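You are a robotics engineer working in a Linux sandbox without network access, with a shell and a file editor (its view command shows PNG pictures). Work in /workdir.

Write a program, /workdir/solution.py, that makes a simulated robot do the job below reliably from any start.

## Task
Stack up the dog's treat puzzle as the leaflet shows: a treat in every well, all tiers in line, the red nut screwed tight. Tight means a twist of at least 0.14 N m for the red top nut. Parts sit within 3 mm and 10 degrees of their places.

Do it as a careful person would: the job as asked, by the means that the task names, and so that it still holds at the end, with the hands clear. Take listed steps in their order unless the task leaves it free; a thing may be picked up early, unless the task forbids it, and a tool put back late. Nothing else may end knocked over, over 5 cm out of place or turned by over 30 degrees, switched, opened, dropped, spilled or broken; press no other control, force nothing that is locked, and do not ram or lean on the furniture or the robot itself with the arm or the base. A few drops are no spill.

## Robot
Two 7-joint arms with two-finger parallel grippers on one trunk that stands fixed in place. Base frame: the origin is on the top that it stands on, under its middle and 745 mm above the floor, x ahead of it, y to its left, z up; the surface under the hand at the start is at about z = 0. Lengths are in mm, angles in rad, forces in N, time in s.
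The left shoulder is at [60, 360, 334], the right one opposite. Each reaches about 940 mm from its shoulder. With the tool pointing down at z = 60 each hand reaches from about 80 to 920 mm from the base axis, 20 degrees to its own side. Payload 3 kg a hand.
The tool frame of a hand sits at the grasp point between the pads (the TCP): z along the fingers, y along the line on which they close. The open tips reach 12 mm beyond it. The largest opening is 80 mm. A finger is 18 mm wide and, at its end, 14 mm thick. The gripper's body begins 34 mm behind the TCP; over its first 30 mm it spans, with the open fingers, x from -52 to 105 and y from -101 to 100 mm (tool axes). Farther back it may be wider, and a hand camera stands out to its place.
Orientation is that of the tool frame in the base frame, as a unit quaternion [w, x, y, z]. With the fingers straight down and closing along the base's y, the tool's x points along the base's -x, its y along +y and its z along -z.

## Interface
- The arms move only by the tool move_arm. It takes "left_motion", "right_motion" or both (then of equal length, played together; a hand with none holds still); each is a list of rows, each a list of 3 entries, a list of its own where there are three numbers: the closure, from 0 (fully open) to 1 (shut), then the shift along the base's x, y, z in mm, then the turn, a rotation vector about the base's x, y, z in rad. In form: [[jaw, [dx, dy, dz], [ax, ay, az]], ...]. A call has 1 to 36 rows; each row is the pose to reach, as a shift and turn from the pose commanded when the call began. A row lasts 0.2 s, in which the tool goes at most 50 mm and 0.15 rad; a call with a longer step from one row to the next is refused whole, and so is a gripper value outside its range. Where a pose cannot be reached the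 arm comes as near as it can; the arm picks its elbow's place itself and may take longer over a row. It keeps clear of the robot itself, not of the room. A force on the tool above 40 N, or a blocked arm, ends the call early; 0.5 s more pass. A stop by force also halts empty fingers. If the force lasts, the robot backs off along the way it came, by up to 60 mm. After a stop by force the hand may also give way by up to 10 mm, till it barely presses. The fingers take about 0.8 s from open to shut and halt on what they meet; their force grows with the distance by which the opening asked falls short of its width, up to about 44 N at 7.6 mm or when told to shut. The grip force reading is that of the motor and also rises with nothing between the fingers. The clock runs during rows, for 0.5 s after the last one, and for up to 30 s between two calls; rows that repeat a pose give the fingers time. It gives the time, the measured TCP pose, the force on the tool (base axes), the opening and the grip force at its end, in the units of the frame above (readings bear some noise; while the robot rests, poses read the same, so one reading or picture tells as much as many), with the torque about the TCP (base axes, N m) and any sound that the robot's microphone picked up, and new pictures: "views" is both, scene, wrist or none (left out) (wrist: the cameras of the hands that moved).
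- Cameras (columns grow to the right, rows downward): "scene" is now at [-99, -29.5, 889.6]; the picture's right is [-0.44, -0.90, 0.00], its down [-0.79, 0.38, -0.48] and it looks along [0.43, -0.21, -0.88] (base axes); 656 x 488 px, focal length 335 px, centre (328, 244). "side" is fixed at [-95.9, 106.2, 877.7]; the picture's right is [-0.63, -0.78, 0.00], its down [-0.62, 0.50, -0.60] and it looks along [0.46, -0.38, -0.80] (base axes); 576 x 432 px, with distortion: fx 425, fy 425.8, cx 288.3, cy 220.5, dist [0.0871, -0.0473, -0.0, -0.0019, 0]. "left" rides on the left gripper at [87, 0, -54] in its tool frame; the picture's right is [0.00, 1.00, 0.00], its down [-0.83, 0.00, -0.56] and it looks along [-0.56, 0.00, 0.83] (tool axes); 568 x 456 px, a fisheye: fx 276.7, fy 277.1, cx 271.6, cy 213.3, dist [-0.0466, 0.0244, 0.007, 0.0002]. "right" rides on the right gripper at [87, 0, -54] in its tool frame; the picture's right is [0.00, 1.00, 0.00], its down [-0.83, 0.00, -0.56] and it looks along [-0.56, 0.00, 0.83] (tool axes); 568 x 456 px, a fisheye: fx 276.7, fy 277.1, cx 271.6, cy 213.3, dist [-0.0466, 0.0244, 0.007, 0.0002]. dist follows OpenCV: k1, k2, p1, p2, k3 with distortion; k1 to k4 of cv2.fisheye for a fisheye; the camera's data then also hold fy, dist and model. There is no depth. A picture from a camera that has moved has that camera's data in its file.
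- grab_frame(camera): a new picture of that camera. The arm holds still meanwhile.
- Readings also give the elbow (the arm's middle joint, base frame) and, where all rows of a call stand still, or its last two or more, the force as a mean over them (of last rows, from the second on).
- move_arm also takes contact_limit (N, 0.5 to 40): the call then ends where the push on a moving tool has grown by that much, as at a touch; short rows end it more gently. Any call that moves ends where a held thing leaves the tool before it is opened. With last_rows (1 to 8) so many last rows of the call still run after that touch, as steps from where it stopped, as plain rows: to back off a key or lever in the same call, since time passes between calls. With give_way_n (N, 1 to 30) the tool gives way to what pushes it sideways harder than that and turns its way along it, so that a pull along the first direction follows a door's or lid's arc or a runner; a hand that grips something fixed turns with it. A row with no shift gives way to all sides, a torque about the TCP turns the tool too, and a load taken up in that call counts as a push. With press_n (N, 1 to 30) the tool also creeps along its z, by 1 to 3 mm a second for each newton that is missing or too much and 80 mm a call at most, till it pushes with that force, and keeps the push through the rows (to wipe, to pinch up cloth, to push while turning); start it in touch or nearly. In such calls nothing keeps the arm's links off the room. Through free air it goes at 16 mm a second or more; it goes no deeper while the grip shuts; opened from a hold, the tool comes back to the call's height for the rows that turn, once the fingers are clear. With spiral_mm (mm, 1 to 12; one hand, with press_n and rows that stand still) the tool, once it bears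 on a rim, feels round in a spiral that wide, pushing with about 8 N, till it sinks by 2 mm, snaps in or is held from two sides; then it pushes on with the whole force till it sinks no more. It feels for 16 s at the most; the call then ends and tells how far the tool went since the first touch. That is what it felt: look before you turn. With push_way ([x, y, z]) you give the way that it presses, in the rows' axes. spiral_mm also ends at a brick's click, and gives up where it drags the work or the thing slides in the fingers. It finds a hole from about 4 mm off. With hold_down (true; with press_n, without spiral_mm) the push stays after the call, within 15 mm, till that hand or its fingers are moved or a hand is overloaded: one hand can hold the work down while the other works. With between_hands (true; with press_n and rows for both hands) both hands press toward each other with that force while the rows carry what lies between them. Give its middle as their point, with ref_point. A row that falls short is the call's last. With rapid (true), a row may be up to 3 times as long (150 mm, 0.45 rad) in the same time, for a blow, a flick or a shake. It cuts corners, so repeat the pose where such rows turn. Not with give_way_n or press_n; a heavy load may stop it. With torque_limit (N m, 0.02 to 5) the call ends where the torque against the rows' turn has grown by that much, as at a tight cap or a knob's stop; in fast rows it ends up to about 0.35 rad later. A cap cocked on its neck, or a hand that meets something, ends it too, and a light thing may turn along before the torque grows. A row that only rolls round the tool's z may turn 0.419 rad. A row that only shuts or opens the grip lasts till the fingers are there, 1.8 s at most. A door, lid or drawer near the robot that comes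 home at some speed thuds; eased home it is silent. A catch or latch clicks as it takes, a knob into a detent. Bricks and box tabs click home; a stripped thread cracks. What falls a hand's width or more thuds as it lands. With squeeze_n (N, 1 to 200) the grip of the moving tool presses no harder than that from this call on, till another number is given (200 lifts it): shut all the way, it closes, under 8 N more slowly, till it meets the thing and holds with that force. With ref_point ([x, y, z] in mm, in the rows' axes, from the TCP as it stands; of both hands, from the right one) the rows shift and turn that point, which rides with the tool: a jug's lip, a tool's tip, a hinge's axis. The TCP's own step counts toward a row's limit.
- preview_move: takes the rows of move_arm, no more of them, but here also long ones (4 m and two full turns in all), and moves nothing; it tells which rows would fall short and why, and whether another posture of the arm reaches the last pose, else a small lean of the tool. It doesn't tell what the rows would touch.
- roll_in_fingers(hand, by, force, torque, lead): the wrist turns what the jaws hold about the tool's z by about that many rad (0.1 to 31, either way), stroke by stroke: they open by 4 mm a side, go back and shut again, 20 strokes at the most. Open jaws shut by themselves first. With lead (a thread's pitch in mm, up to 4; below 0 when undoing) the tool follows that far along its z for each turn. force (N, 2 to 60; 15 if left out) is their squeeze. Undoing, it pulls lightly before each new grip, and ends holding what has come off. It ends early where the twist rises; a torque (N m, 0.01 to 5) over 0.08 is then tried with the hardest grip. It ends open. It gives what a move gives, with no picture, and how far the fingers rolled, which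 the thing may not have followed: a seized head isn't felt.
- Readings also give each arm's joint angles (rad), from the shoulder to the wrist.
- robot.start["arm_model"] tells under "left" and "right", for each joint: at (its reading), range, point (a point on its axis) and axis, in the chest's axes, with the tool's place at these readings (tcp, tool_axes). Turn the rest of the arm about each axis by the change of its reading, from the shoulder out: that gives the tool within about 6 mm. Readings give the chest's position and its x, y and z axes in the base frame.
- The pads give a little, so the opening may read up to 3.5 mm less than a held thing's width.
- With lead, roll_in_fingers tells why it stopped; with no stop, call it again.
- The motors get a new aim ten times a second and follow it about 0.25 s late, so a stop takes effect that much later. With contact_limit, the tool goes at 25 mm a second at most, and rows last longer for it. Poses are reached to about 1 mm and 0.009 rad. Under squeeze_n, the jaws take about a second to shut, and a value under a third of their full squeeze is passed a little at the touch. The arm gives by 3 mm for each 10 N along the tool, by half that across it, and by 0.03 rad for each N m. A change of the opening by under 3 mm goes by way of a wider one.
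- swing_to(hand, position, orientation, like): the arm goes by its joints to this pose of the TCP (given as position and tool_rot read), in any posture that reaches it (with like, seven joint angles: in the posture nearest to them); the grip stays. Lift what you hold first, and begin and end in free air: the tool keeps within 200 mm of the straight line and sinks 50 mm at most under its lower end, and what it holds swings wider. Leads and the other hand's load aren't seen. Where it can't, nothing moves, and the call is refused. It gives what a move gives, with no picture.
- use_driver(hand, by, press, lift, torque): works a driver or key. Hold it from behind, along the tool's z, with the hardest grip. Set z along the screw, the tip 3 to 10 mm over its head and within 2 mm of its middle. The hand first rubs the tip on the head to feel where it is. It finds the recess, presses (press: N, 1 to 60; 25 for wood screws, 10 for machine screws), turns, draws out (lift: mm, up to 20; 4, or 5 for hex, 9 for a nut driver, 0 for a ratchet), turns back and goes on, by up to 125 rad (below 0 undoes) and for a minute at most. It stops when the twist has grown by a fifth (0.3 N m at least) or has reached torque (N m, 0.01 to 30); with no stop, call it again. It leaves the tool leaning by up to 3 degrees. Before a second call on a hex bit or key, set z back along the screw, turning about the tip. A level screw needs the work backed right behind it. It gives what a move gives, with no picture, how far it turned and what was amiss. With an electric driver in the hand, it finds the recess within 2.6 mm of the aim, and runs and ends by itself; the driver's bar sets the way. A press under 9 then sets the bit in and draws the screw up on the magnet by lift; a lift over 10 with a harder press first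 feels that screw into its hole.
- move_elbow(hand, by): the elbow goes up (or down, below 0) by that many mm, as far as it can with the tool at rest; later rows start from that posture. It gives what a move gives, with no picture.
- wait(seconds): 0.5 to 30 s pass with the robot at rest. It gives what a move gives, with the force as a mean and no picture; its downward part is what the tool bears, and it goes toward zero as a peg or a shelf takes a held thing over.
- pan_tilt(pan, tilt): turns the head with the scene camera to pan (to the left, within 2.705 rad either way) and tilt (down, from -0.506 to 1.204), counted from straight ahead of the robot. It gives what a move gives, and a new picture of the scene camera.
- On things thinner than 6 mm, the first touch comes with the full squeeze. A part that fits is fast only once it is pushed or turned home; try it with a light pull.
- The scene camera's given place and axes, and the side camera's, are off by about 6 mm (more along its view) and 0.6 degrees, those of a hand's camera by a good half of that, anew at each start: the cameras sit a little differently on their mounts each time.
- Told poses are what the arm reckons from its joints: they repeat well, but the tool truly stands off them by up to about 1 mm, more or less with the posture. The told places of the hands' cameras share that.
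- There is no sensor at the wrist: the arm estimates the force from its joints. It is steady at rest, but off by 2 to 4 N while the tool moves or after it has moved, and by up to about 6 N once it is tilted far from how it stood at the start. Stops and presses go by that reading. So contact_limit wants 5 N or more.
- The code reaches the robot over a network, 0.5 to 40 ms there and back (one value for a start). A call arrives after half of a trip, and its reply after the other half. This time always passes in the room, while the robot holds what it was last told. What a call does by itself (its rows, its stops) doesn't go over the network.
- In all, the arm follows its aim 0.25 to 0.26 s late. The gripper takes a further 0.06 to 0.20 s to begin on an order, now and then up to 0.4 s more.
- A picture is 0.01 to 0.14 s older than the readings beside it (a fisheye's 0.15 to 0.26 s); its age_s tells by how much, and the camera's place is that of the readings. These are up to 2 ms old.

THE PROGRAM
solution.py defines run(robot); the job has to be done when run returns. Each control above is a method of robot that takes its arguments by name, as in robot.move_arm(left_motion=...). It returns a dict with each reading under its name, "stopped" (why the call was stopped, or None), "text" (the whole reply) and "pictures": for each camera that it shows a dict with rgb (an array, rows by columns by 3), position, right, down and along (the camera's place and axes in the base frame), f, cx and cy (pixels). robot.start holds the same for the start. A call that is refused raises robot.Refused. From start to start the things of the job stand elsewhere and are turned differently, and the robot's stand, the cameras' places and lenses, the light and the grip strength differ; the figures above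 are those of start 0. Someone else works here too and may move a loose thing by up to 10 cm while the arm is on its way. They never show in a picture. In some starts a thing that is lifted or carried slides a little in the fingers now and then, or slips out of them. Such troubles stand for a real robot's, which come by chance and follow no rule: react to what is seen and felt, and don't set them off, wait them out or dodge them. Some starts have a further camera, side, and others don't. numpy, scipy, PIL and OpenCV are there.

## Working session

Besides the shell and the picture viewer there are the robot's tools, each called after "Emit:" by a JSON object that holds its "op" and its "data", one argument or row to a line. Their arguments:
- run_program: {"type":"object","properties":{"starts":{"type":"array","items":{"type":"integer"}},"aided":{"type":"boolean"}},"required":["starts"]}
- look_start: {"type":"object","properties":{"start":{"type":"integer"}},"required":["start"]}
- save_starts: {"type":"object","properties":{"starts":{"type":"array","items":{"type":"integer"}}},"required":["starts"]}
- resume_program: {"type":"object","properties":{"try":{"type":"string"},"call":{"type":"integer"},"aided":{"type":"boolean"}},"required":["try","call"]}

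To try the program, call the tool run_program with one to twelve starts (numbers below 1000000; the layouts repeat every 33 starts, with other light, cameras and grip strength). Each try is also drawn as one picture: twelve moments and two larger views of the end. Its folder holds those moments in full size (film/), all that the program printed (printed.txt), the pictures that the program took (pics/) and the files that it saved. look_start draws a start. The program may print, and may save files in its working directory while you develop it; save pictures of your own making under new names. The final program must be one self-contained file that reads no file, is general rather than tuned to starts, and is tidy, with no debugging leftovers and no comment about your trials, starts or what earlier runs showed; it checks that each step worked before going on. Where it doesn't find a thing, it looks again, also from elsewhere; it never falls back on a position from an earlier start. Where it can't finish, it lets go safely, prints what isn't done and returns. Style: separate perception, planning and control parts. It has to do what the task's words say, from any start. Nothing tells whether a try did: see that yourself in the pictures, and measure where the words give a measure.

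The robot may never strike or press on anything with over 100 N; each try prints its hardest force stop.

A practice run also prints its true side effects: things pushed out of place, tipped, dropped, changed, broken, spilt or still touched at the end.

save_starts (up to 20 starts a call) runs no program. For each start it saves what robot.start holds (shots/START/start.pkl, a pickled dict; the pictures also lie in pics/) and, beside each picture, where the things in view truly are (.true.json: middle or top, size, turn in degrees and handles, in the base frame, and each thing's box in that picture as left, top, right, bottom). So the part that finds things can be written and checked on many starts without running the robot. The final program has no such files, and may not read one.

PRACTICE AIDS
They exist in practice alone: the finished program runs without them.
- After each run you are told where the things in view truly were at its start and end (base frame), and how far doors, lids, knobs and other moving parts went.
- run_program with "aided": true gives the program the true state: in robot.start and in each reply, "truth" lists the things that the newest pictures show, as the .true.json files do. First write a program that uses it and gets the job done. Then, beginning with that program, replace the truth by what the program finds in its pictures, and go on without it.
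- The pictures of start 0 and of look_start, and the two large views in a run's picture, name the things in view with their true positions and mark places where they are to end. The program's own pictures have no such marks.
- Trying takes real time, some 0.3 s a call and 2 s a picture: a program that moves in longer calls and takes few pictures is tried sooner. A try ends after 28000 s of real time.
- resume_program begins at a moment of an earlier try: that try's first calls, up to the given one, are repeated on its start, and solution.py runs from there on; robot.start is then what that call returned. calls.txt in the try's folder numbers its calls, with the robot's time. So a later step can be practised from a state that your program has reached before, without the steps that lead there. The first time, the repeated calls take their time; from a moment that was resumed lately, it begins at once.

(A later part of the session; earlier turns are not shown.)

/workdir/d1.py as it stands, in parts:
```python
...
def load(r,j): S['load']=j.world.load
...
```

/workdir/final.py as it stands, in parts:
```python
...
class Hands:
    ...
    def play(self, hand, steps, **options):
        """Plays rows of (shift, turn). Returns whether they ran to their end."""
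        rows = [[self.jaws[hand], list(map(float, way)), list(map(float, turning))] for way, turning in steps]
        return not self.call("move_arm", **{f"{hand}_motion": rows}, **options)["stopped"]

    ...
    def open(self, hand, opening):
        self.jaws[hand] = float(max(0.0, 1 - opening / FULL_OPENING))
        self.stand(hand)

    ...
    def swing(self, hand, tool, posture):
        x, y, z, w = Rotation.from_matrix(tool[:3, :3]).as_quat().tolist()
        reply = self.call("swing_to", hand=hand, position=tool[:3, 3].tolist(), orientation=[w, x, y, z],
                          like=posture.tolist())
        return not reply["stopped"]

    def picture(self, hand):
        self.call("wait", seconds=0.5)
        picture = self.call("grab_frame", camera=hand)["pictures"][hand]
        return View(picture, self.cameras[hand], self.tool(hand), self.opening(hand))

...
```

Emit:
{"op": "run_program", "data": {
  "starts": [140,141,142,158,159,160,162,163,164,165,166,194]
}}

```text
start 140: the program ran to its end; ended at 799 s after 421 calls; force stops 0; side effects: none; picture: runs/050_start140/film.png
truly, at the start (base frame, mm): teal puzzle tier middle [617.0, -423.0, 21.0], turned -39.0 degrees; orange puzzle tier middle [197.0, 9.0, 21.0], turned -27.0 degrees; purple puzzle tier middle [207.0, -325.0, 11.0], turned 123.0 degrees; yellow puzzle cover middle [699.0, -357.0, 17.0], turned -55.0 degrees; round dog treat middle [495.0, -243.0, 18.0], turned -162.0 degrees; round dog treat middle [467.0, -527.0, 12.0], turned -151.0 degrees; round dog treat middle [445.0, -99.0, 18.0], turned 40.0 degrees; round dog treat middle [480.0, -361.0, 18.0], turned -161.0 degrees; round dog treat middle [418.0, -128.0, 18.0], turned 119.0 degrees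; round dog treat middle [504.0, -310.0, 18.0], turned 77.0 degrees; round dog treat middle [465.0, -169.0, 18.0], turned 180.0 degrees; round dog treat middle [443.0, -225.0, 18.0], turned 85.0 degrees; red top nut middle [317.0, -86.0, 21.0], turned 68.0 degrees; puzzle leaflet middle [643.0, -65.0, 133.0], turned -45.0 degrees; puzzle base middle [357.0, -265.0, 74.0], turned -45.0 degrees; white toy board middle [400.0, -223.0, 5.0], turned -45.0 degrees
truly, at the end (base frame, mm): teal puzzle tier middle [358.0, -265.0, 55.0], turned -44.0 degrees; orange puzzle tier middle [357.0, -265.0, 77.0], turned -45.0 degrees; purple puzzle tier middle [357.0, -265.0, 99.0], turned 136.0 degrees; yellow puzzle cover middle [357.0, -265.0, 117.0], turned -45.0 degrees; round dog treat middle [318.0, -228.0, 56.0], turned 20.0 degrees; round dog treat middle [318.0, -229.0, 99.0], turned -11.0 degrees; round dog treat middle [394.0, -302.0, 99.0], turned 175.0 degrees; round dog treat middle [319.0, -227.0, 34.0], turned -177.0 degrees; round dog treat middle [395.0, -303.0, 78.0], turned -105.0 degrees; round dog treat middle [395.0, -302.0, 56.0], turned 105.0 degrees; round dog treat middle [319.0, -227.0, 77.0], turned 0.0 degrees; round dog treat middle [395.0, -302.0, 34.0], turned -39.0 degrees; red top nut middle [357.0, -265.0, 136.0], turned -157.0 degrees
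The puzzle is stacked and its nut is tight.

start 141: the program ran to its end; ended at 857 s after 481 calls; force stops 0; side effects: none; picture: runs/050_start141/film.png
truly, at the start (base frame, mm): teal puzzle tier middle [700.0, -406.0, 17.0], turned -161.0 degrees; orange puzzle tier middle [417.0, -97.0, 21.0], turned 123.0 degrees; purple puzzle tier middle [216.0, -11.0, 21.0], turned -110.0 degrees; yellow puzzle cover middle [564.0, -324.0, 17.0], turned -135.0 degrees; round dog treat middle [244.0, -306.0, 8.0], turned 26.0 degrees; round dog treat middle [516.0, -295.0, 18.0], turned 63.0 degrees; round dog treat middle [197.0, -216.0, 18.0], turned 126.0 degrees; round dog treat middle [282.0, -393.0, 8.0], turned 9.0 degrees; round dog treat middle [209.0, -276.0, 12.0], turned 136.0 degrees; round dog treat middle [511.0, -193.0, 18.0], turned -147.0 degrees; round dog treat middle [144.0, -247.0, 8.0], turned -42.0 degrees; round dog treat middle [373.0, -482.0, 8.0], turned 18.0 degrees; red top nut middle [460.0, -459.0, 21.0], turned 44.0 degrees; puzzle leaflet middle [629.0, -64.0, 133.0], turned -45.0 degrees; puzzle base middle [357.0, -265.0, 74.0], turned -45.0 degrees; white toy board middle [400.0, -223.0, 5.0], turned -45.0 degrees
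truly, at the end (base frame, mm): teal puzzle tier middle [357.0, -265.0, 55.0], turned 135.0 degrees; orange puzzle tier middle [357.0, -266.0, 77.0], turned 135.0 degrees; purple puzzle tier middle [357.0, -266.0, 99.0], turned -45.0 degrees; yellow puzzle cover middle [357.0, -265.0, 117.0], turned -46.0 degrees; round dog treat middle [395.0, -303.0, 34.0], turned -19.0 degrees; round dog treat middle [320.0, -227.0, 34.0], turned 13.0 degrees; round dog treat middle [318.0, -229.0, 77.0], turned -51.0 degrees; round dog treat middle [396.0, -304.0, 99.0], turned 115.0 degrees; round dog treat middle [320.0, -228.0, 56.0], turned -151.0 degrees; round dog treat middle [394.0, -302.0, 56.0], turned 33.0 degrees; round dog treat middle [318.0, -228.0, 99.0], turned -102.0 degrees; round dog treat middle [394.0, -303.0, 78.0], turned 48.0 degrees; red top nut middle [357.0, -265.0, 136.0], turned 180.0 degrees
Trying again: the teal tier is not between the fingers
Trying again: the treat needs another grip
The puzzle is stacked and its nut is tight.

start 142: the program ran to its end; ended at 977 s after 532 calls; force stops 0; side effects: none; picture: runs/050_start142/film.png
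truly, at the start (base frame, mm): teal puzzle tier middle [678.0, -406.0, 17.0], turned 43.0 degrees; orange puzzle tier middle [516.0, -165.0, 21.0], turned 133.0 degrees; purple puzzle tier middle [221.0, -41.0, 21.0], turned -156.0 degrees; yellow puzzle cover middle [552.0, -304.0, 17.0], turned -135.0 degrees; round dog treat middle [184.0, -308.0, 8.0], turned -149.0 degrees; round dog treat middle [591.0, -489.0, 8.0], turned 178.0 degrees; round dog treat middle [357.0, -138.0, 18.0], turned -146.0 degrees; round dog treat middle [644.0, -308.0, 18.0], turned -131.0 degrees; round dog treat middle [337.0, -426.0, 8.0], turned -8.0 degrees; round dog treat middle [413.0, -443.0, 18.0], turned -170.0 degrees; round dog treat middle [126.0, -243.0, 8.0], turned 18.0 degrees; round dog treat middle [424.0, -495.0, 8.0], turned 52.0 degrees; red top nut middle [609.0, -356.0, 21.0], turned 48.0 degrees; puzzle leaflet middle [629.0, -64.0, 133.0], turned -46.0 degrees; puzzle base middle [357.0, -265.0, 74.0], turned -45.0 degrees; white toy board middle [400.0, -223.0, 5.0], turned -45.0 degrees
truly, at the end (base frame, mm): teal puzzle tier middle [357.0, -265.0, 55.0], turned -45.0 degrees; orange puzzle tier middle [357.0, -266.0, 77.0], turned 135.0 degrees; purple puzzle tier middle [358.0, -265.0, 99.0], turned -45.0 degrees; yellow puzzle cover middle [357.0, -266.0, 117.0], turned 134.0 degrees; round dog treat middle [320.0, -228.0, 99.0], turned 130.0 degrees; round dog treat middle [320.0, -229.0, 56.0], turned 120.0 degrees; round dog treat middle [395.0, -304.0, 34.0], turned 110.0 degrees; round dog treat middle [395.0, -303.0, 56.0], turned -57.0 degrees; round dog treat middle [396.0, -303.0, 78.0], turned -11.0 degrees; round dog treat middle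 [319.0, -228.0, 34.0], turned -64.0 degrees; round dog treat middle [395.0, -303.0, 99.0], turned 82.0 degrees; round dog treat middle [319.0, -228.0, 77.0], turned 69.0 degrees; red top nut middle [357.0, -265.0, 136.0], turned -74.0 degrees
Trying again: the treat is not between the fingers
The puzzle is stacked and its nut is tight.

start 158: the program ran to its end; ended at 925 s after 502 calls; force stops 0; side effects: none; picture: runs/050_start158/film.png
truly, at the start (base frame, mm): teal puzzle tier middle [506.0, -493.0, 21.0], turned -119.0 degrees; orange puzzle tier middle [391.0, -47.0, 21.0], turned 145.0 degrees; purple puzzle tier middle [255.0, -7.0, 21.0], turned -135.0 degrees; yellow puzzle cover middle [558.0, -233.0, 17.0], turned -43.0 degrees; round dog treat middle [128.0, -33.0, 12.0], turned -136.0 degrees; round dog treat middle [281.0, -146.0, 18.0], turned 39.0 degrees; round dog treat middle [150.0, -214.0, 8.0], turned 90.0 degrees; round dog treat middle [549.0, -348.0, 18.0], turned -60.0 degrees; round dog treat middle [77.0, -146.0, 12.0], turned 136.0 degrees; round dog treat middle [691.0, -425.0, 8.0], turned -38.0 degrees; round dog treat middle [168.0, -76.0, 18.0], turned -91.0 degrees; round dog treat middle [393.0, -486.0, 8.0], turned -175.0 degrees; red top nut middle [207.0, 38.0, 18.0], turned -29.0 degrees; puzzle leaflet middle [639.0, -71.0, 133.0], turned -47.0 degrees; puzzle base middle [357.0, -265.0, 74.0], turned -45.0 degrees; white toy board middle [400.0, -223.0, 5.0], turned -45.0 degrees
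truly, at the end (base frame, mm): teal puzzle tier middle [357.0, -265.0, 55.0], turned 135.0 degrees; orange puzzle tier middle [357.0, -265.0, 77.0], turned 134.0 degrees; purple puzzle tier middle [356.0, -265.0, 99.0], turned -46.0 degrees; yellow puzzle cover middle [357.0, -265.0, 117.0], turned -45.0 degrees; round dog treat middle [321.0, -228.0, 99.0], turned 60.0 degrees; round dog treat middle [394.0, -303.0, 34.0], turned -141.0 degrees; round dog treat middle [319.0, -228.0, 56.0], turned 121.0 degrees; round dog treat middle [394.0, -303.0, 56.0], turned -75.0 degrees; round dog treat middle [392.0, -303.0, 99.0], turned -164.0 degrees; round dog treat middle [319.0, -228.0, 77.0], turned 42.0 degrees; round dog treat middle [321.0, -227.0, 34.0], turned 90.0 degrees; round dog treat middle [394.0, -304.0, 78.0], turned -164.0 degrees; red top nut middle [357.0, -265.0, 136.0], turned 149.0 degrees
Trying again: the purple tier is not between the fingers
The puzzle is stacked and its nut is tight.

start 159: the program ran to its end; ended at 711 s after 358 calls; force stops 0; side effects: none; picture: runs/050_start159/film.png
truly, at the start (base frame, mm): teal puzzle tier middle [636.0, -405.0, 21.0], turned -44.0 degrees; orange puzzle tier middle [346.0, 33.0, 21.0], turned -137.0 degrees; purple puzzle tier middle [188.0, 22.0, 18.0], turned -144.0 degrees; yellow puzzle cover middle [493.0, -548.0, 16.0], turned -136.0 degrees; round dog treat middle [558.0, -207.0, 18.0], turned -54.0 degrees; round dog treat middle [284.0, -318.0, 18.0], turned 89.0 degrees; round dog treat middle [257.0, -383.0, 8.0], turned 42.0 degrees; round dog treat middle [636.0, -324.0, 18.0], turned 40.0 degrees; round dog treat middle [344.0, -384.0, 18.0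], turned -122.0 degrees; round dog treat middle [424.0, -105.0, 18.0], turned -171.0 degrees; round dog treat middle [120.0, -84.0, 18.0], turned -88.0 degrees; round dog treat middle [527.0, -237.0, 18.0], turned -133.0 degrees; red top nut middle [482.0, -176.0, 21.0], turned 65.0 degrees; puzzle leaflet middle [629.0, -64.0, 133.0], turned -45.0 degrees; puzzle base middle [357.0, -265.0, 74.0], turned -45.0 degrees; white toy board middle [400.0, -223.0, 5.0], turned -45.0 degrees
truly, at the end (base frame, mm): teal puzzle tier middle [357.0, -266.0, 55.0], turned -45.0 degrees; orange puzzle tier middle [357.0, -266.0, 77.0], turned -45.0 degrees; purple puzzle tier middle [357.0, -266.0, 99.0], turned -45.0 degrees; yellow puzzle cover middle [357.0, -266.0, 117.0], turned 135.0 degrees; round dog treat middle [395.0, -303.0, 77.0], turned 66.0 degrees; round dog treat middle [395.0, -302.0, 34.0], turned 119.0 degrees; round dog treat middle [319.0, -228.0, 99.0], turned -154.0 degrees; round dog treat middle [394.0, -303.0, 99.0], turned 146.0 degrees; round dog treat middle [320.0, -227.0, 34.0], turned -48.0 degrees; round dog treat middle [320.0, -228.0, 77.0], turned 8.0 degrees; round dog treat middle [393.0, -304.0, 56.0], turned 2.0 degrees; round dog treat middle [320.0, -228.0, 56.0], turned 49.0 degrees; red top nut middle [357.0, -265.0, 136.0], turned -161.0 degrees
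The puzzle is stacked and its nut is tight.

start 160: the program ran to its end; ended at 883 s after 478 calls; force stops 0; side effects: none; picture: runs/050_start160/film.png
truly, at the start (base frame, mm): teal puzzle tier middle [408.0, -522.0, 11.0], turned -55.0 degrees; orange puzzle tier middle [318.0, -71.0, 21.0], turned -135.0 degrees; purple puzzle tier middle [230.0, 11.0, 21.0], turned 38.0 degrees; yellow puzzle cover middle [552.0, -304.0, 17.0], turned -135.0 degrees; round dog treat middle [106.0, -58.0, 12.0], turned 47.0 degrees; round dog treat middle [597.0, -509.0, 8.0], turned 22.0 degrees; round dog treat middle [248.0, -325.0, 8.0], turned -134.0 degrees; round dog treat middle [213.0, -281.0, 8.0], turned 89.0 degrees; round dog treat middle [81.0, -209.0, 8.0], turned 65.0 degrees; round dog treat middle [523.0, -511.0, 18.0], turned -24.0 degrees; round dog treat middle [289.0, -348.0, 8.0], turned 48.0 degrees; round dog treat middle [546.0, -168.0, 18.0], turned -153.0 degrees; red top nut middle [389.0, -158.0, 21.0], turned 178.0 degrees; puzzle leaflet middle [650.0, -77.0, 133.0], turned -44.0 degrees; white toy board middle [400.0, -223.0, 5.0], turned -45.0 degrees; puzzle base middle [357.0, -265.0, 74.0], turned -45.0 degrees
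truly, at the end (base frame, mm): teal puzzle tier middle [358.0, -265.0, 55.0], turned -45.0 degrees; orange puzzle tier middle [358.0, -265.0, 77.0], turned -45.0 degrees; purple puzzle tier middle [358.0, -265.0, 99.0], turned 135.0 degrees; yellow puzzle cover middle [357.0, -265.0, 117.0], turned 135.0 degrees; round dog treat middle [320.0, -227.0, 99.0], turned -153.0 degrees; round dog treat middle [321.0, -227.0, 78.0], turned -69.0 degrees; round dog treat middle [320.0, -227.0, 34.0], turned -74.0 degrees; round dog treat middle [394.0, -303.0, 34.0], turned 45.0 degrees; round dog treat middle [395.0, -302.0, 99.0], turned -24.0 degrees; round dog treat middle [395.0, -302.0, 77.0], turned 90.0 degrees; round dog treat middle [396.0, -302.0, 56.0], turned -104.0 degrees; round dog treat middle [321.0, -227.0, 56.0], turned 88.0 degrees; red top nut middle [357.0, -265.0, 136.0], turned 98.0 degrees
Trying again: the teal tier is not between the fingers
The puzzle is stacked and its nut is tight.

start 162: the program ran to its end; ended at 787 s after 411 calls; force stops 0; side effects: none; picture: runs/050_start162/film.png
truly, at the start (base frame, mm): teal puzzle tier middle [529.0, -488.0, 21.0], turned -119.0 degrees; orange puzzle tier middle [318.0, -71.0, 21.0], turned -135.0 degrees; purple puzzle tier middle [217.0, 41.0, 20.0], turned 146.0 degrees; yellow puzzle cover middle [541.0, -242.0, 17.0], turned 103.0 degrees; round dog treat middle [224.0, -146.0, 18.0], turned -21.0 degrees; round dog treat middle [230.0, -204.0, 18.0], turned 54.0 degrees; round dog treat middle [245.0, -365.0, 8.0], turned -120.0 degrees; round dog treat middle [432.0, -429.0, 18.0], turned -173.0 degrees; round dog treat middle [383.0, -102.0, 18.0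], turned 172.0 degrees; round dog treat middle [200.0, -293.0, 8.0], turned -178.0 degrees; round dog treat middle [188.0, -48.0, 18.0], turned 71.0 degrees; round dog treat middle [412.0, -483.0, 8.0], turned -51.0 degrees; red top nut middle [407.0, -160.0, 21.0], turned -5.0 degrees; puzzle base middle [357.0, -265.0, 74.0], turned -45.0 degrees; puzzle leaflet middle [640.0, -72.0, 133.0], turned -47.0 degrees; white toy board middle [400.0, -223.0, 5.0], turned -45.0 degrees
truly, at the end (base frame, mm): teal puzzle tier middle [357.0, -265.0, 55.0], turned 135.0 degrees; orange puzzle tier middle [357.0, -266.0, 77.0], turned -45.0 degrees; purple puzzle tier middle [357.0, -266.0, 99.0], turned 135.0 degrees; yellow puzzle cover middle [358.0, -265.0, 117.0], turned 136.0 degrees; round dog treat middle [394.0, -303.0, 56.0], turned 158.0 degrees; round dog treat middle [396.0, -302.0, 34.0], turned -126.0 degrees; round dog treat middle [318.0, -228.0, 99.0], turned -121.0 degrees; round dog treat middle [319.0, -228.0, 78.0], turned -83.0 degrees; round dog treat middle [320.0, -228.0, 34.0], turned -128.0 degrees; round dog treat middle [395.0, -303.0, 77.0], turned 78.0 degrees; round dog treat middle [319.0, -228.0, 56.0], turned -123.0 degrees; round dog treat middle [395.0, -303.0, 99.0], turned -84.0 degrees; red top nut middle [357.0, -265.0, 136.0], turned -62.0 degrees
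Trying again: the treat is not between the fingers
Trying again: the treat is not in its well
The puzzle is stacked and its nut is tight.

start 163: the program ran to its end; ended at 873 s after 457 calls; force stops 0; side effects: none; picture: runs/050_start163/film.png
truly, at the start (base frame, mm): teal puzzle tier middle [567.0, -510.0, 20.0], turned 170.0 degrees; orange puzzle tier middle [318.0, -71.0, 21.0], turned -135.0 degrees; purple puzzle tier middle [236.0, 20.0, 21.0], turned 180.0 degrees; yellow puzzle cover middle [575.0, -227.0, 17.0], turned -53.0 degrees; round dog treat middle [514.0, -281.0, 18.0], turned 5.0 degrees; round dog treat middle [380.0, -150.0, 18.0], turned -59.0 degrees; round dog treat middle [235.0, -355.0, 8.0], turned -68.0 degrees; round dog treat middle [388.0, -420.0, 18.0], turned -125.0 degrees; round dog treat middle [323.0, -384.0, 12.0], turned -46.0 degrees; round dog treat middle [563.0, -339.0, 18.0], turned -51.0 degrees; round dog treat middle [219.0, -182.0, 18.0], turned -119.0 degrees; round dog treat middle [493.0, -351.0, 18.0], turned 167.0 degrees; red top nut middle [418.0, -112.0, 21.0], turned -7.0 degrees; puzzle leaflet middle [629.0, -64.0, 133.0], turned -45.0 degrees; white toy board middle [400.0, -223.0, 5.0], turned -45.0 degrees; puzzle base middle [357.0, -265.0, 74.0], turned -45.0 degrees
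truly, at the end (base frame, mm): teal puzzle tier middle [357.0, -265.0, 55.0], turned 135.0 degrees; orange puzzle tier middle [357.0, -265.0, 77.0], turned 135.0 degrees; purple puzzle tier middle [356.0, -265.0, 99.0], turned -44.0 degrees; yellow puzzle cover middle [356.0, -265.0, 117.0], turned -44.0 degrees; round dog treat middle [394.0, -302.0, 56.0], turned -88.0 degrees; round dog treat middle [393.0, -301.0, 34.0], turned -166.0 degrees; round dog treat middle [318.0, -228.0, 99.0], turned -68.0 degrees; round dog treat middle [394.0, -304.0, 78.0], turned -91.0 degrees; round dog treat middle [321.0, -228.0, 77.0], turned 21.0 degrees; round dog treat middle [394.0, -302.0, 99.0], turned -22.0 degrees; round dog treat middle [321.0, -228.0, 34.0], turned 51.0 degrees; round dog treat middle [320.0, -228.0, 56.0], turned 131.0 degrees; red top nut middle [357.0, -265.0, 136.0], turned 127.0 degrees
Trying again: the stack is not to be seen
Trying again: the treat is not between the fingers
Trying again: the treat is not in its well
The puzzle is stacked and its nut is tight.

start 164: the program ran to its end; ended at 1058 s after 575 calls; force stops 0; side effects: none; picture: runs/050_start164/film.png
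truly, at the start (base frame, mm): teal puzzle tier middle [661.0, -385.0, 21.0], turned 122.0 degrees; orange puzzle tier middle [212.0, -339.0, 16.0], turned -136.0 degrees; purple puzzle tier middle [203.0, -80.0, 21.0], turned 29.0 degrees; yellow puzzle cover middle [552.0, -304.0, 17.0], turned -135.0 degrees; round dog treat middle [456.0, -153.0, 18.0], turned 112.0 degrees; round dog treat middle [466.0, -548.0, 8.0], turned 149.0 degrees; round dog treat middle [478.0, -194.0, 18.0], turned -52.0 degrees; round dog treat middle [540.0, -533.0, 13.0], turned -90.0 degrees; round dog treat middle [141.0, -224.0, 8.0], turned -28.0 degrees; round dog treat middle [621.0, -491.0, 8.0], turned 165.0 degrees; round dog treat middle [359.0, -16.0, 18.0], turned -151.0 degrees; round dog treat middle [403.0, -472.0, 12.0], turned -39.0 degrees; red top nut middle [424.0, -67.0, 21.0], turned 103.0 degrees; puzzle base middle [357.0, -265.0, 74.0], turned -45.0 degrees; puzzle leaflet middle [629.0, -64.0, 133.0], turned -45.0 degrees; white toy board middle [400.0, -223.0, 5.0], turned -45.0 degrees
truly, at the end (base frame, mm): teal puzzle tier middle [359.0, -266.0, 55.0], turned 131.0 degrees; orange puzzle tier middle [359.0, -267.0, 77.0], turned -45.0 degrees; purple puzzle tier middle [358.0, -267.0, 99.0], turned 135.0 degrees; yellow puzzle cover middle [358.0, -267.0, 117.0], turned 135.0 degrees; round dog treat middle [326.0, -221.0, 56.0], turned -71.0 degrees; round dog treat middle [321.0, -229.0, 77.0], turned -151.0 degrees; round dog treat middle [394.0, -305.0, 56.0], turned -145.0 degrees; round dog treat middle [320.0, -229.0, 99.0], turned -39.0 degrees; round dog treat middle [396.0, -304.0, 78.0], turned -103.0 degrees; round dog treat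 middle [395.0, -304.0, 34.0], turned 53.0 degrees; round dog treat middle [320.0, -229.0, 34.0], turned 28.0 degrees; round dog treat middle [396.0, -305.0, 99.0], turned 120.0 degrees; red top nut middle [358.0, -266.0, 136.0], turned -137.0 degrees
Trying again: the orange tier did not slide down the post
Trying again: the treat is not between the fingers
Trying again: the yellow cover is not between the fingers
The puzzle is stacked and its nut is tight.

start 165: the program ran to its end; ended at 818 s after 442 calls; force stops 0; side effects: none; picture: runs/050_start165/film.png
truly, at the start (base frame, mm): teal puzzle tier middle [665.0, -424.0, 19.0], turned -49.0 degrees; orange puzzle tier middle [318.0, -71.0, 21.0], turned -135.0 degrees; purple puzzle tier middle [255.0, -7.0, 21.0], turned -135.0 degrees; yellow puzzle cover middle [544.0, -247.0, 17.0], turned 130.0 degrees; round dog treat middle [109.0, -231.0, 8.0], turned 94.0 degrees; round dog treat middle [204.0, -180.0, 18.0], turned -38.0 degrees; round dog treat middle [329.0, -431.0, 8.0], turned -3.0 degrees; round dog treat middle [549.0, -537.0, 8.0], turned -50.0 degrees; round dog treat middle [98.0, -62.0, 8.0], turned -103.0 degrees; round dog treat middle [520.0, -353.0, 18.0], turned -95.0 degrees; round dog treat middle [203.0, 71.0, 8.0], turned -165.0 degrees; round dog treat middle [386.0, -509.0, 8.0], turned 159.0 degrees; red top nut middle [417.0, -137.0, 21.0], turned -88.0 degrees; puzzle leaflet middle [639.0, -68.0, 133.0], turned -45.0 degrees; puzzle base middle [357.0, -265.0, 74.0], turned -45.0 degrees; white toy board middle [400.0, -223.0, 5.0], turned -45.0 degrees
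truly, at the end (base frame, mm): teal puzzle tier middle [357.0, -266.0, 55.0], turned 135.0 degrees; orange puzzle tier middle [357.0, -266.0, 77.0], turned -45.0 degrees; purple puzzle tier middle [357.0, -266.0, 99.0], turned -45.0 degrees; yellow puzzle cover middle [357.0, -266.0, 117.0], turned 135.0 degrees; round dog treat middle [319.0, -228.0, 99.0], turned -146.0 degrees; round dog treat middle [320.0, -227.0, 34.0], turned 172.0 degrees; round dog treat middle [394.0, -304.0, 56.0], turned 11.0 degrees; round dog treat middle [320.0, -228.0, 78.0], turned -110.0 degrees; round dog treat middle [395.0, -304.0, 99.0], turned -102.0 degrees; round dog treat middle [394.0, -303.0, 34.0], turned -51.0 degrees; round dog treat middle [319.0, -228.0, 56.0], turned 44.0 degrees; round dog treat middle [393.0, -304.0, 77.0], turned -156.0 degrees; red top nut middle [357.0, -265.0, 136.0], turned 32.0 degrees
Trying again: the treat is not between the fingers
The puzzle is stacked and its nut is tight.

start 166: the program ran to its end; ended at 744 s after 374 calls; force stops 0; side effects: none; picture: runs/050_start166/film.png
truly, at the start (base frame, mm): teal puzzle tier middle [663.0, -447.0, 16.0], turned 63.0 degrees; orange puzzle tier middle [269.0, 38.0, 21.0], turned -57.0 degrees; purple puzzle tier middle [151.0, 25.0, 17.0], turned -43.0 degrees; yellow puzzle cover middle [522.0, -352.0, 17.0], turned 47.0 degrees; round dog treat middle [480.0, -264.0, 18.0], turned 22.0 degrees; round dog treat middle [371.0, -129.0, 18.0], turned -120.0 degrees; round dog treat middle [185.0, -272.0, 8.0], turned -134.0 degrees; round dog treat middle [663.0, -327.0, 18.0], turned -25.0 degrees; round dog treat middle [99.0, -214.0, 8.0], turned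 -37.0 degrees; round dog treat middle [499.0, -217.0, 18.0], turned -54.0 degrees; round dog treat middle [474.0, -93.0, 18.0], turned 172.0 degrees; round dog treat middle [511.0, -156.0, 18.0], turned 143.0 degrees; red top nut middle [403.0, -460.0, 18.0], turned 133.0 degrees; puzzle leaflet middle [661.0, -90.0, 133.0], turned -46.0 degrees; white toy board middle [400.0, -223.0, 5.0], turned -45.0 degrees; puzzle base middle [357.0, -265.0, 74.0], turned -45.0 degrees
truly, at the end (base frame, mm): teal puzzle tier middle [357.0, -266.0, 55.0], turned -45.0 degrees; orange puzzle tier middle [357.0, -266.0, 77.0], turned -45.0 degrees; purple puzzle tier middle [357.0, -266.0, 99.0], turned -44.0 degrees; yellow puzzle cover middle [357.0, -266.0, 117.0], turned -45.0 degrees; round dog treat middle [394.0, -302.0, 34.0], turned -84.0 degrees; round dog treat middle [320.0, -227.0, 34.0], turned 59.0 degrees; round dog treat middle [320.0, -228.0, 56.0], turned -119.0 degrees; round dog treat middle [395.0, -303.0, 78.0], turned -24.0 degrees; round dog treat middle [320.0, -228.0, 99.0], turned -112.0 degrees; round dog treat middle [394.0, -304.0, 56.0], turned 127.0 degrees; round dog treat middle [394.0, -303.0, 99.0], turned -82.0 degrees; round dog treat middle [321.0, -227.0, 77.0], turned -52.0 degrees; red top nut middle [357.0, -265.0, 136.0], turned -180.0 degrees
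The puzzle is stacked and its nut is tight.

start 194: the program ran to its end; ended at 881 s after 463 calls; force stops 0; side effects: none; picture: runs/050_start194/film.png
truly, at the start (base frame, mm): teal puzzle tier middle [545.0, -438.0, 21.0], turned -135.0 degrees; orange puzzle tier middle [248.0, -141.0, 21.0], turned -135.0 degrees; purple puzzle tier middle [197.0, -37.0, 21.0], turned -109.0 degrees; yellow puzzle cover middle [481.0, -375.0, 17.0], turned -135.0 degrees; round dog treat middle [277.0, -490.0, 8.0], turned -54.0 degrees; round dog treat middle [434.0, -600.0, 18.0], turned -91.0 degrees; round dog treat middle [222.0, -481.0, 8.0], turned 160.0 degrees; round dog treat middle [235.0, -445.0, 12.0], turned 138.0 degrees; round dog treat middle [301.0, -194.0, 18.0], turned 65.0 degrees; round dog treat middle [565.0, -542.0, 8.0], turned -43.0 degrees; round dog treat middle [11.0, -180.0, 18.0], turned 90.0 degrees; round dog treat middle [434.0, -250.0, 18.0], turned -131.0 degrees; red top nut middle [494.0, -271.0, 21.0], turned 69.0 degrees; puzzle leaflet middle [572.0, -145.0, 133.0], turned -46.0 degrees; puzzle base middle [286.0, -336.0, 74.0], turned -45.0 degrees; white toy board middle [329.0, -293.0, 5.0], turned -45.0 degrees
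truly, at the end (base frame, mm): teal puzzle tier middle [286.0, -336.0, 55.0], turned -46.0 degrees; orange puzzle tier middle [286.0, -336.0, 77.0], turned -45.0 degrees; purple puzzle tier middle [286.0, -336.0, 99.0], turned -46.0 degrees; yellow puzzle cover middle [286.0, -336.0, 117.0], turned 135.0 degrees; round dog treat middle [323.0, -374.0, 99.0], turned -81.0 degrees; round dog treat middle [249.0, -299.0, 78.0], turned 57.0 degrees; round dog treat middle [249.0, -299.0, 99.0], turned 10.0 degrees; round dog treat middle [323.0, -375.0, 56.0], turned 150.0 degrees; round dog treat middle [325.0, -373.0, 34.0], turned 65.0 degrees; round dog treat middle [323.0, -374.0, 77.0], turned -25.0 degrees; round dog treat middle [248.0, -298.0, 34.0], turned 3.0 degrees; red top nut middle [286.0, -336.0, 136.0], turned -171.0 degrees
The puzzle is stacked and its nut is tight.
```

```bash
cd /workdir; cat > poses.py <<'E'
import glob,json,sys,numpy as np
np.set_printoptions(precision=2,suppress=True,linewidth=200)
run=sys.argv[1]; a0,a1=int(sys.argv[2]),int(sys.argv[3])
calls=[l.split() for l in open(f'runs/{run}/calls.txt')]; G=[c for c in calls if c[3]=='grab_frame']
F=[f for f in sorted(glob.glob(f'runs/{run}/pics/*.json')) if not f.split('/')[-1].startswith('000')]
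for c,f in zip(G,F):
    if not a0<=int(c[0])<=a1: continue
    j=json.load(open(f)); n=f.split('/')[-1]
    r,d,a=(np.array(j[k]) for k in ('right','down','along')); s,k=np.sin(np.radians(34)),np.cos(np.radians(34))
    z=-s*d+k*a; x=-k*d-s*a
    p=np.array(j['position'])-87*x+54*z
    print('call',c[0],c[1],n[:-5],'tcp',p.round(0),'x',x,'z',z)
E
python3 poses.py 050_start164 120 330;  sed -n 120,330p runs/050_start164/calls.txt | awk '{printf "%s %s %s; ", $1,$2,$4}' | sed 's/move_arm/m/g; s/swing_to/S/g; s/grab_frame/G/g; s/wait/w/g' | fold -w 220
```

```text
call 121 188.5 145_left tcp [ 478. -196.  114.] x [-0.  1. -0.] z [-0. -0. -1.]
call 124 191.1 148_left tcp [ 477. -196.   53.] x [ 0.01  1.   -0.01] z [ 0.   -0.01 -1.  ]
call 130 201.0 155_left tcp [ 394. -305.  170.] x [ 1.    0.01 -0.  ] z [-0. -0. -1.]
call 133 203.4 158_left tcp [ 394. -304.   96.] x [ 1. -0. -0.] z [-0. -0. -1.]
call 139 208.3 164_left tcp [ 392. -303.  165.] x [ 1.    0.01 -0.  ] z [-0. -0. -1.]
call 144 216.0 170_left tcp [ 456. -155.  114.] x [-1.   -0.   -0.01] z [ 0.01  0.   -1.  ]
call 147 218.5 173_left tcp [ 454. -156.   52.] x [-1. -0.  0.] z [-0.  0. -1.]
call 154 231.4 181_left tcp [ 319. -230.  169.] x [ 1.    0.01 -0.  ] z [-0.  0. -1.]
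call 157 233.8 184_left tcp [ 320. -229.   96.] x [ 1.    0.   -0.01] z [-0.01  0.   -1.  ]
call 163 238.8 191_left tcp [ 319. -230.  165.] x [1. 0. 0.] z [ 0. -0. -1.]
call 169 249.8 197_left tcp [ 261. -292.  109.] x [-0.7  -0.69  0.19] z [-0.13 -0.14 -0.98]
call 172 252.2 201_left tcp [ 252. -301.   50.] x [-0.71 -0.68  0.19] z [-0.12 -0.15 -0.98]
call 179 266.5 209_left tcp [ 379. -169.  177.] x [ 0.69 -0.68  0.25] z [ 0.18 -0.18 -0.97]
call 184 277.8 214_left tcp [ 325. -236.   98.] x [ 0.58 -0.56  0.59] z [ 0.41 -0.42 -0.81]
call 189 296.2 221_left tcp [ 330. -226.   98.] x [ 0.6  -0.63  0.49] z [ 0.34 -0.35 -0.87]
call 194 316.3 227_left tcp [ 330. -234.   97.] x [ 0.58 -0.61  0.54] z [ 0.36 -0.4  -0.84]
call 199 336.2 233_left tcp [ 325. -239.   99.] x [ 0.67 -0.57  0.47] z [ 0.33 -0.33 -0.88]
call 203 339.3 237_left tcp [ 327. -236.  183.] x [ 0.64 -0.63  0.44] z [ 0.32 -0.31 -0.9 ]
call 207 343.4 241_left tcp [ 435. -142.   70.] x [ 0.45 -0.77  0.45] z [ 0.23 -0.39 -0.89]
call 215 351.3 249_left tcp [ 443. -155.  111.] x [ 0.49 -0.87 -0.  ] z [-0.  0. -1.]
call 218 353.6 253_left tcp [ 447. -161.   51.] x [ 0.5  -0.87 -0.01] z [-0.  0. -1.]
call 224 361.7 259_left tcp [ 389. -181.  177.] x [ 0.71 -0.71 -0.01] z [-0.01  0.   -1.  ]
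call 230 371.5 265_left tcp [ 334. -239.  185.] x [ 0.65 -0.76  0.  ] z [ 0.   -0.01 -1.  ]
call 235 377.2 271_left tcp [ 158. -214.  101.] x [ 0.84  0.48 -0.27] z [-0.23 -0.13 -0.96]
call 238 379.8 274_left tcp [ 147. -221.   43.] x [ 0.84  0.48 -0.27] z [-0.23 -0.14 -0.96]
call 245 391.5 281_left tcp [ 394. -309.  170.] x [ 0.64 -0.73 -0.26] z [-0.17  0.19 -0.97]
call 248 393.7 284_left tcp [ 395. -310.  120.] x [ 0.64 -0.73 -0.26] z [-0.17  0.2  -0.97]
call 254 398.9 291_left tcp [ 395. -309.  189.] x [ 0.64 -0.73 -0.26] z [-0.17  0.19 -0.97]
call 264 413.5 301_left tcp [ 332. -243.  167.] x [ 0.71 -0.7   0.  ] z [-0.01 -0.01 -1.  ]
call 269 423.7 307_right tcp [ 486. -542.  102.] x [-0.93 -0.25  0.26] z [-0.25 -0.07 -0.97]
call 272 427.3 310_right tcp [ 475. -547.   43.] x [-0.93 -0.25  0.26] z [-0.25 -0.07 -0.97]
call 280 438.6 318_right tcp [ 323. -229.  171.] x [-0.25 -0.93  0.26] z [-0.07 -0.25 -0.97]
call 283 440.8 322_right tcp [ 321. -228.  121.] x [-0.24 -0.94  0.26] z [-0.07 -0.25 -0.97]
call 289 445.7 328_right tcp [ 322. -226.  190.] x [-0.24 -0.93  0.26] z [-0.06 -0.25 -0.97]
call 292 449.1 331_right tcp [ 337. -239.  164.] x [-0.83  0.48  0.29] z [-0.25  0.14 -0.96]
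call 298 460.9 337_left tcp [ 343. -206.  181.] x [ 0.71 -0.7  -0.  ] z [-0.01 -0.   -1.  ]
call 305 468.7 345_left tcp [ 342. -209.  178.] x [ 0.7  -0.71 -0.01] z [-0.    0.01 -1.  ]
call 309 477.7 349_left tcp [237. -60. 112.] x [-0.87 -0.49 -0.  ] z [ 0. -0. -1.]
call 312 481.3 352_left tcp [236. -64.  51.] x [-0.87 -0.49 -0.  ] z [ 0.  0. -1.]
call 318 495.3 359_left tcp [ 392. -181.  177.] x [ 0.71 -0.7  -0.01] z [-0.    0.01 -1.  ]
call 323 503.9 364_left tcp [ 332. -241.  105.] x [ 0.71 -0.7  -0.02] z [-0.01  0.01 -1.  ]
call 329 509.1 370_left tcp [ 333. -241.  184.] x [ 0.7  -0.71 -0.05] z [-0.03  0.03 -1.  ]
120 188.5 w; 121 188.5 G; 122 190.1 m; 123 191.1 w; 124 191.1 G; 125 193.9 m; 126 196.1 m; 127 197.4 m; 128 200.0 S; 129 201.0 w; 130 201.0 G; 131 202.4 m; 132 203.4 w; 133 203.4 G; 134 204.2 m; 135 205.1 m; 136 206.0 m;
 137 207.3 m; 138 208.3 w; 139 208.3 G; 140 213.2 S; 141 214.1 m; 142 215.0 m; 143 216.0 w; 144 216.0 G; 145 217.5 m; 146 218.5 w; 147 218.5 G; 148 221.4 m; 149 223.5 m; 150 224.8 m; 151 225.8 m; 152 230.4 S; 153 231.4 w
; 154 231.4 G; 155 232.8 m; 156 233.8 w; 157 233.8 G; 158 234.6 m; 159 235.5 m; 160 236.4 m; 161 237.7 m; 162 238.7 w; 163 238.8 G; 164 240.6 m; 165 246.2 S; 166 247.6 m; 167 248.7 m; 168 249.7 w; 169 249.8 G; 170 251.2 
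m; 171 252.2 w; 172 252.2 G; 173 254.1 m; 174 255.4 m; 175 257.2 m; 176 258.5 m; 177 265.4 S; 178 266.4 w; 179 266.5 G; 180 267.8 m; 181 270.7 m; 182 276.8 m; 183 277.8 w; 184 277.8 G; 185 278.8 m; 186 280.2 m; 187 295.1
 m; 188 296.2 w; 189 296.2 G; 190 296.9 m; 191 298.1 m; 192 315.3 m; 193 316.3 w; 194 316.3 G; 195 317.1 m; 196 318.2 m; 197 335.1 m; 198 336.1 w; 199 336.2 G; 200 336.9 m; 201 338.3 m; 202 339.3 w; 203 339.3 G; 204 340.
9 m; 205 342.4 S; 206 343.4 w; 207 343.4 G; 208 344.4 m; 209 345.4 m; 210 346.6 m; 211 347.5 m; 212 349.4 S; 213 350.3 m; 214 351.3 w; 215 351.3 G; 216 352.6 m; 217 353.6 w; 218 353.6 G; 219 356.2 m; 220 358.0 m; 221 359
.5 m; 222 360.7 S; 223 361.7 w; 224 361.7 G; 225 363.1 m; 226 367.1 m; 227 368.9 m; 228 370.4 m; 229 371.5 w; 230 371.5 G; 231 374.2 S; 232 375.1 m; 233 376.2 m; 234 377.2 w; 235 377.2 G; 236 378.8 m; 237 379.8 w; 238 37
9.8 G; 239 382.5 m; 240 384.6 m; 241 385.9 m; 242 387.2 m; 243 390.4 S; 244 391.4 w; 245 391.5 G; 246 392.7 m; 247 393.7 w; 248 393.7 G; 249 394.5 m; 250 395.6 m; 251 396.5 m; 252 397.9 m; 253 398.9 w; 254 398.9 G; 255 4
01.6 S; 256 402.7 m; 257 403.4 m; 258 407.3 m; 259 409.1 m; 260 409.8 m; 261 411.2 m; 262 412.5 m; 263 413.5 w; 264 413.5 G; 265 418.4 S; 266 421.6 S; 267 422.7 m; 268 423.7 w; 269 423.7 G; 270 426.2 m; 271 427.3 w; 272 
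427.3 G; 273 429.8 m; 274 432.1 m; 275 433.5 m; 276 434.6 m; 277 436.9 S; 278 437.6 m; 279 438.6 w; 280 438.6 G; 281 439.8 m; 282 440.8 w; 283 440.8 G; 284 441.6 m; 285 442.5 m; 286 443.4 m; 287 444.7 m; 288 445.7 w; 289
 445.7 G; 290 448.1 S; 291 449.1 w; 292 449.1 G; 293 453.5 S; 294 454.4 m; 295 459.0 S; 296 459.9 m; 297 460.9 w; 298 460.9 G; 299 462.3 m; 300 464.0 m; 301 465.4 m; 302 466.3 m; 303 467.7 m; 304 468.7 w; 305 468.7 G; 30
6 475.8 S; 307 476.7 m; 308 477.7 w; 309 477.7 G; 310 480.2 m; 311 481.3 w; 312 481.3 G; 313 484.2 m; 314 486.0 m; 315 487.3 m; 316 494.2 S; 317 495.3 w; 318 495.3 G; 319 496.7 m; 320 498.9 m; 321 502.9 m; 322 503.9 w; 3
23 503.9 G; 324 504.7 m; 325 505.4 m; 326 506.8 m; 327 508.1 m; 328 509.1 w; 329 509.1 G; 330 515.7 S; 
```

```bash
cd /workdir && md5sum solution.py && diff -rq src src_050 && wc -l src/* solution.py && cat build.sh
```

```text
afed7df5cac8c072af523597fb664dce  solution.py
   336 src/a_head.py
   653 src/b_see.py
   814 src/c_plan.py
   630 src/d_control.py
  2433 solution.py
  4866 total
#!/bin/bash
# build.sh [final] | build.sh RUN CALL
cd /workdir
cat src/a_head.py src/b_see.py src/c_plan.py src/d_control.py > final.py
if [ "$1" = final ]; then cp final.py solution.py; else cat final.py devlog.py > solution.py; fi
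if [ -n "$2" ]; then echo "_REPLAY=('$1',$2)" >> solution.py; fi
if [ -n "$EXP" ]; then cat $EXP >> solution.py; fi
python3 -m py_compile solution.py
```

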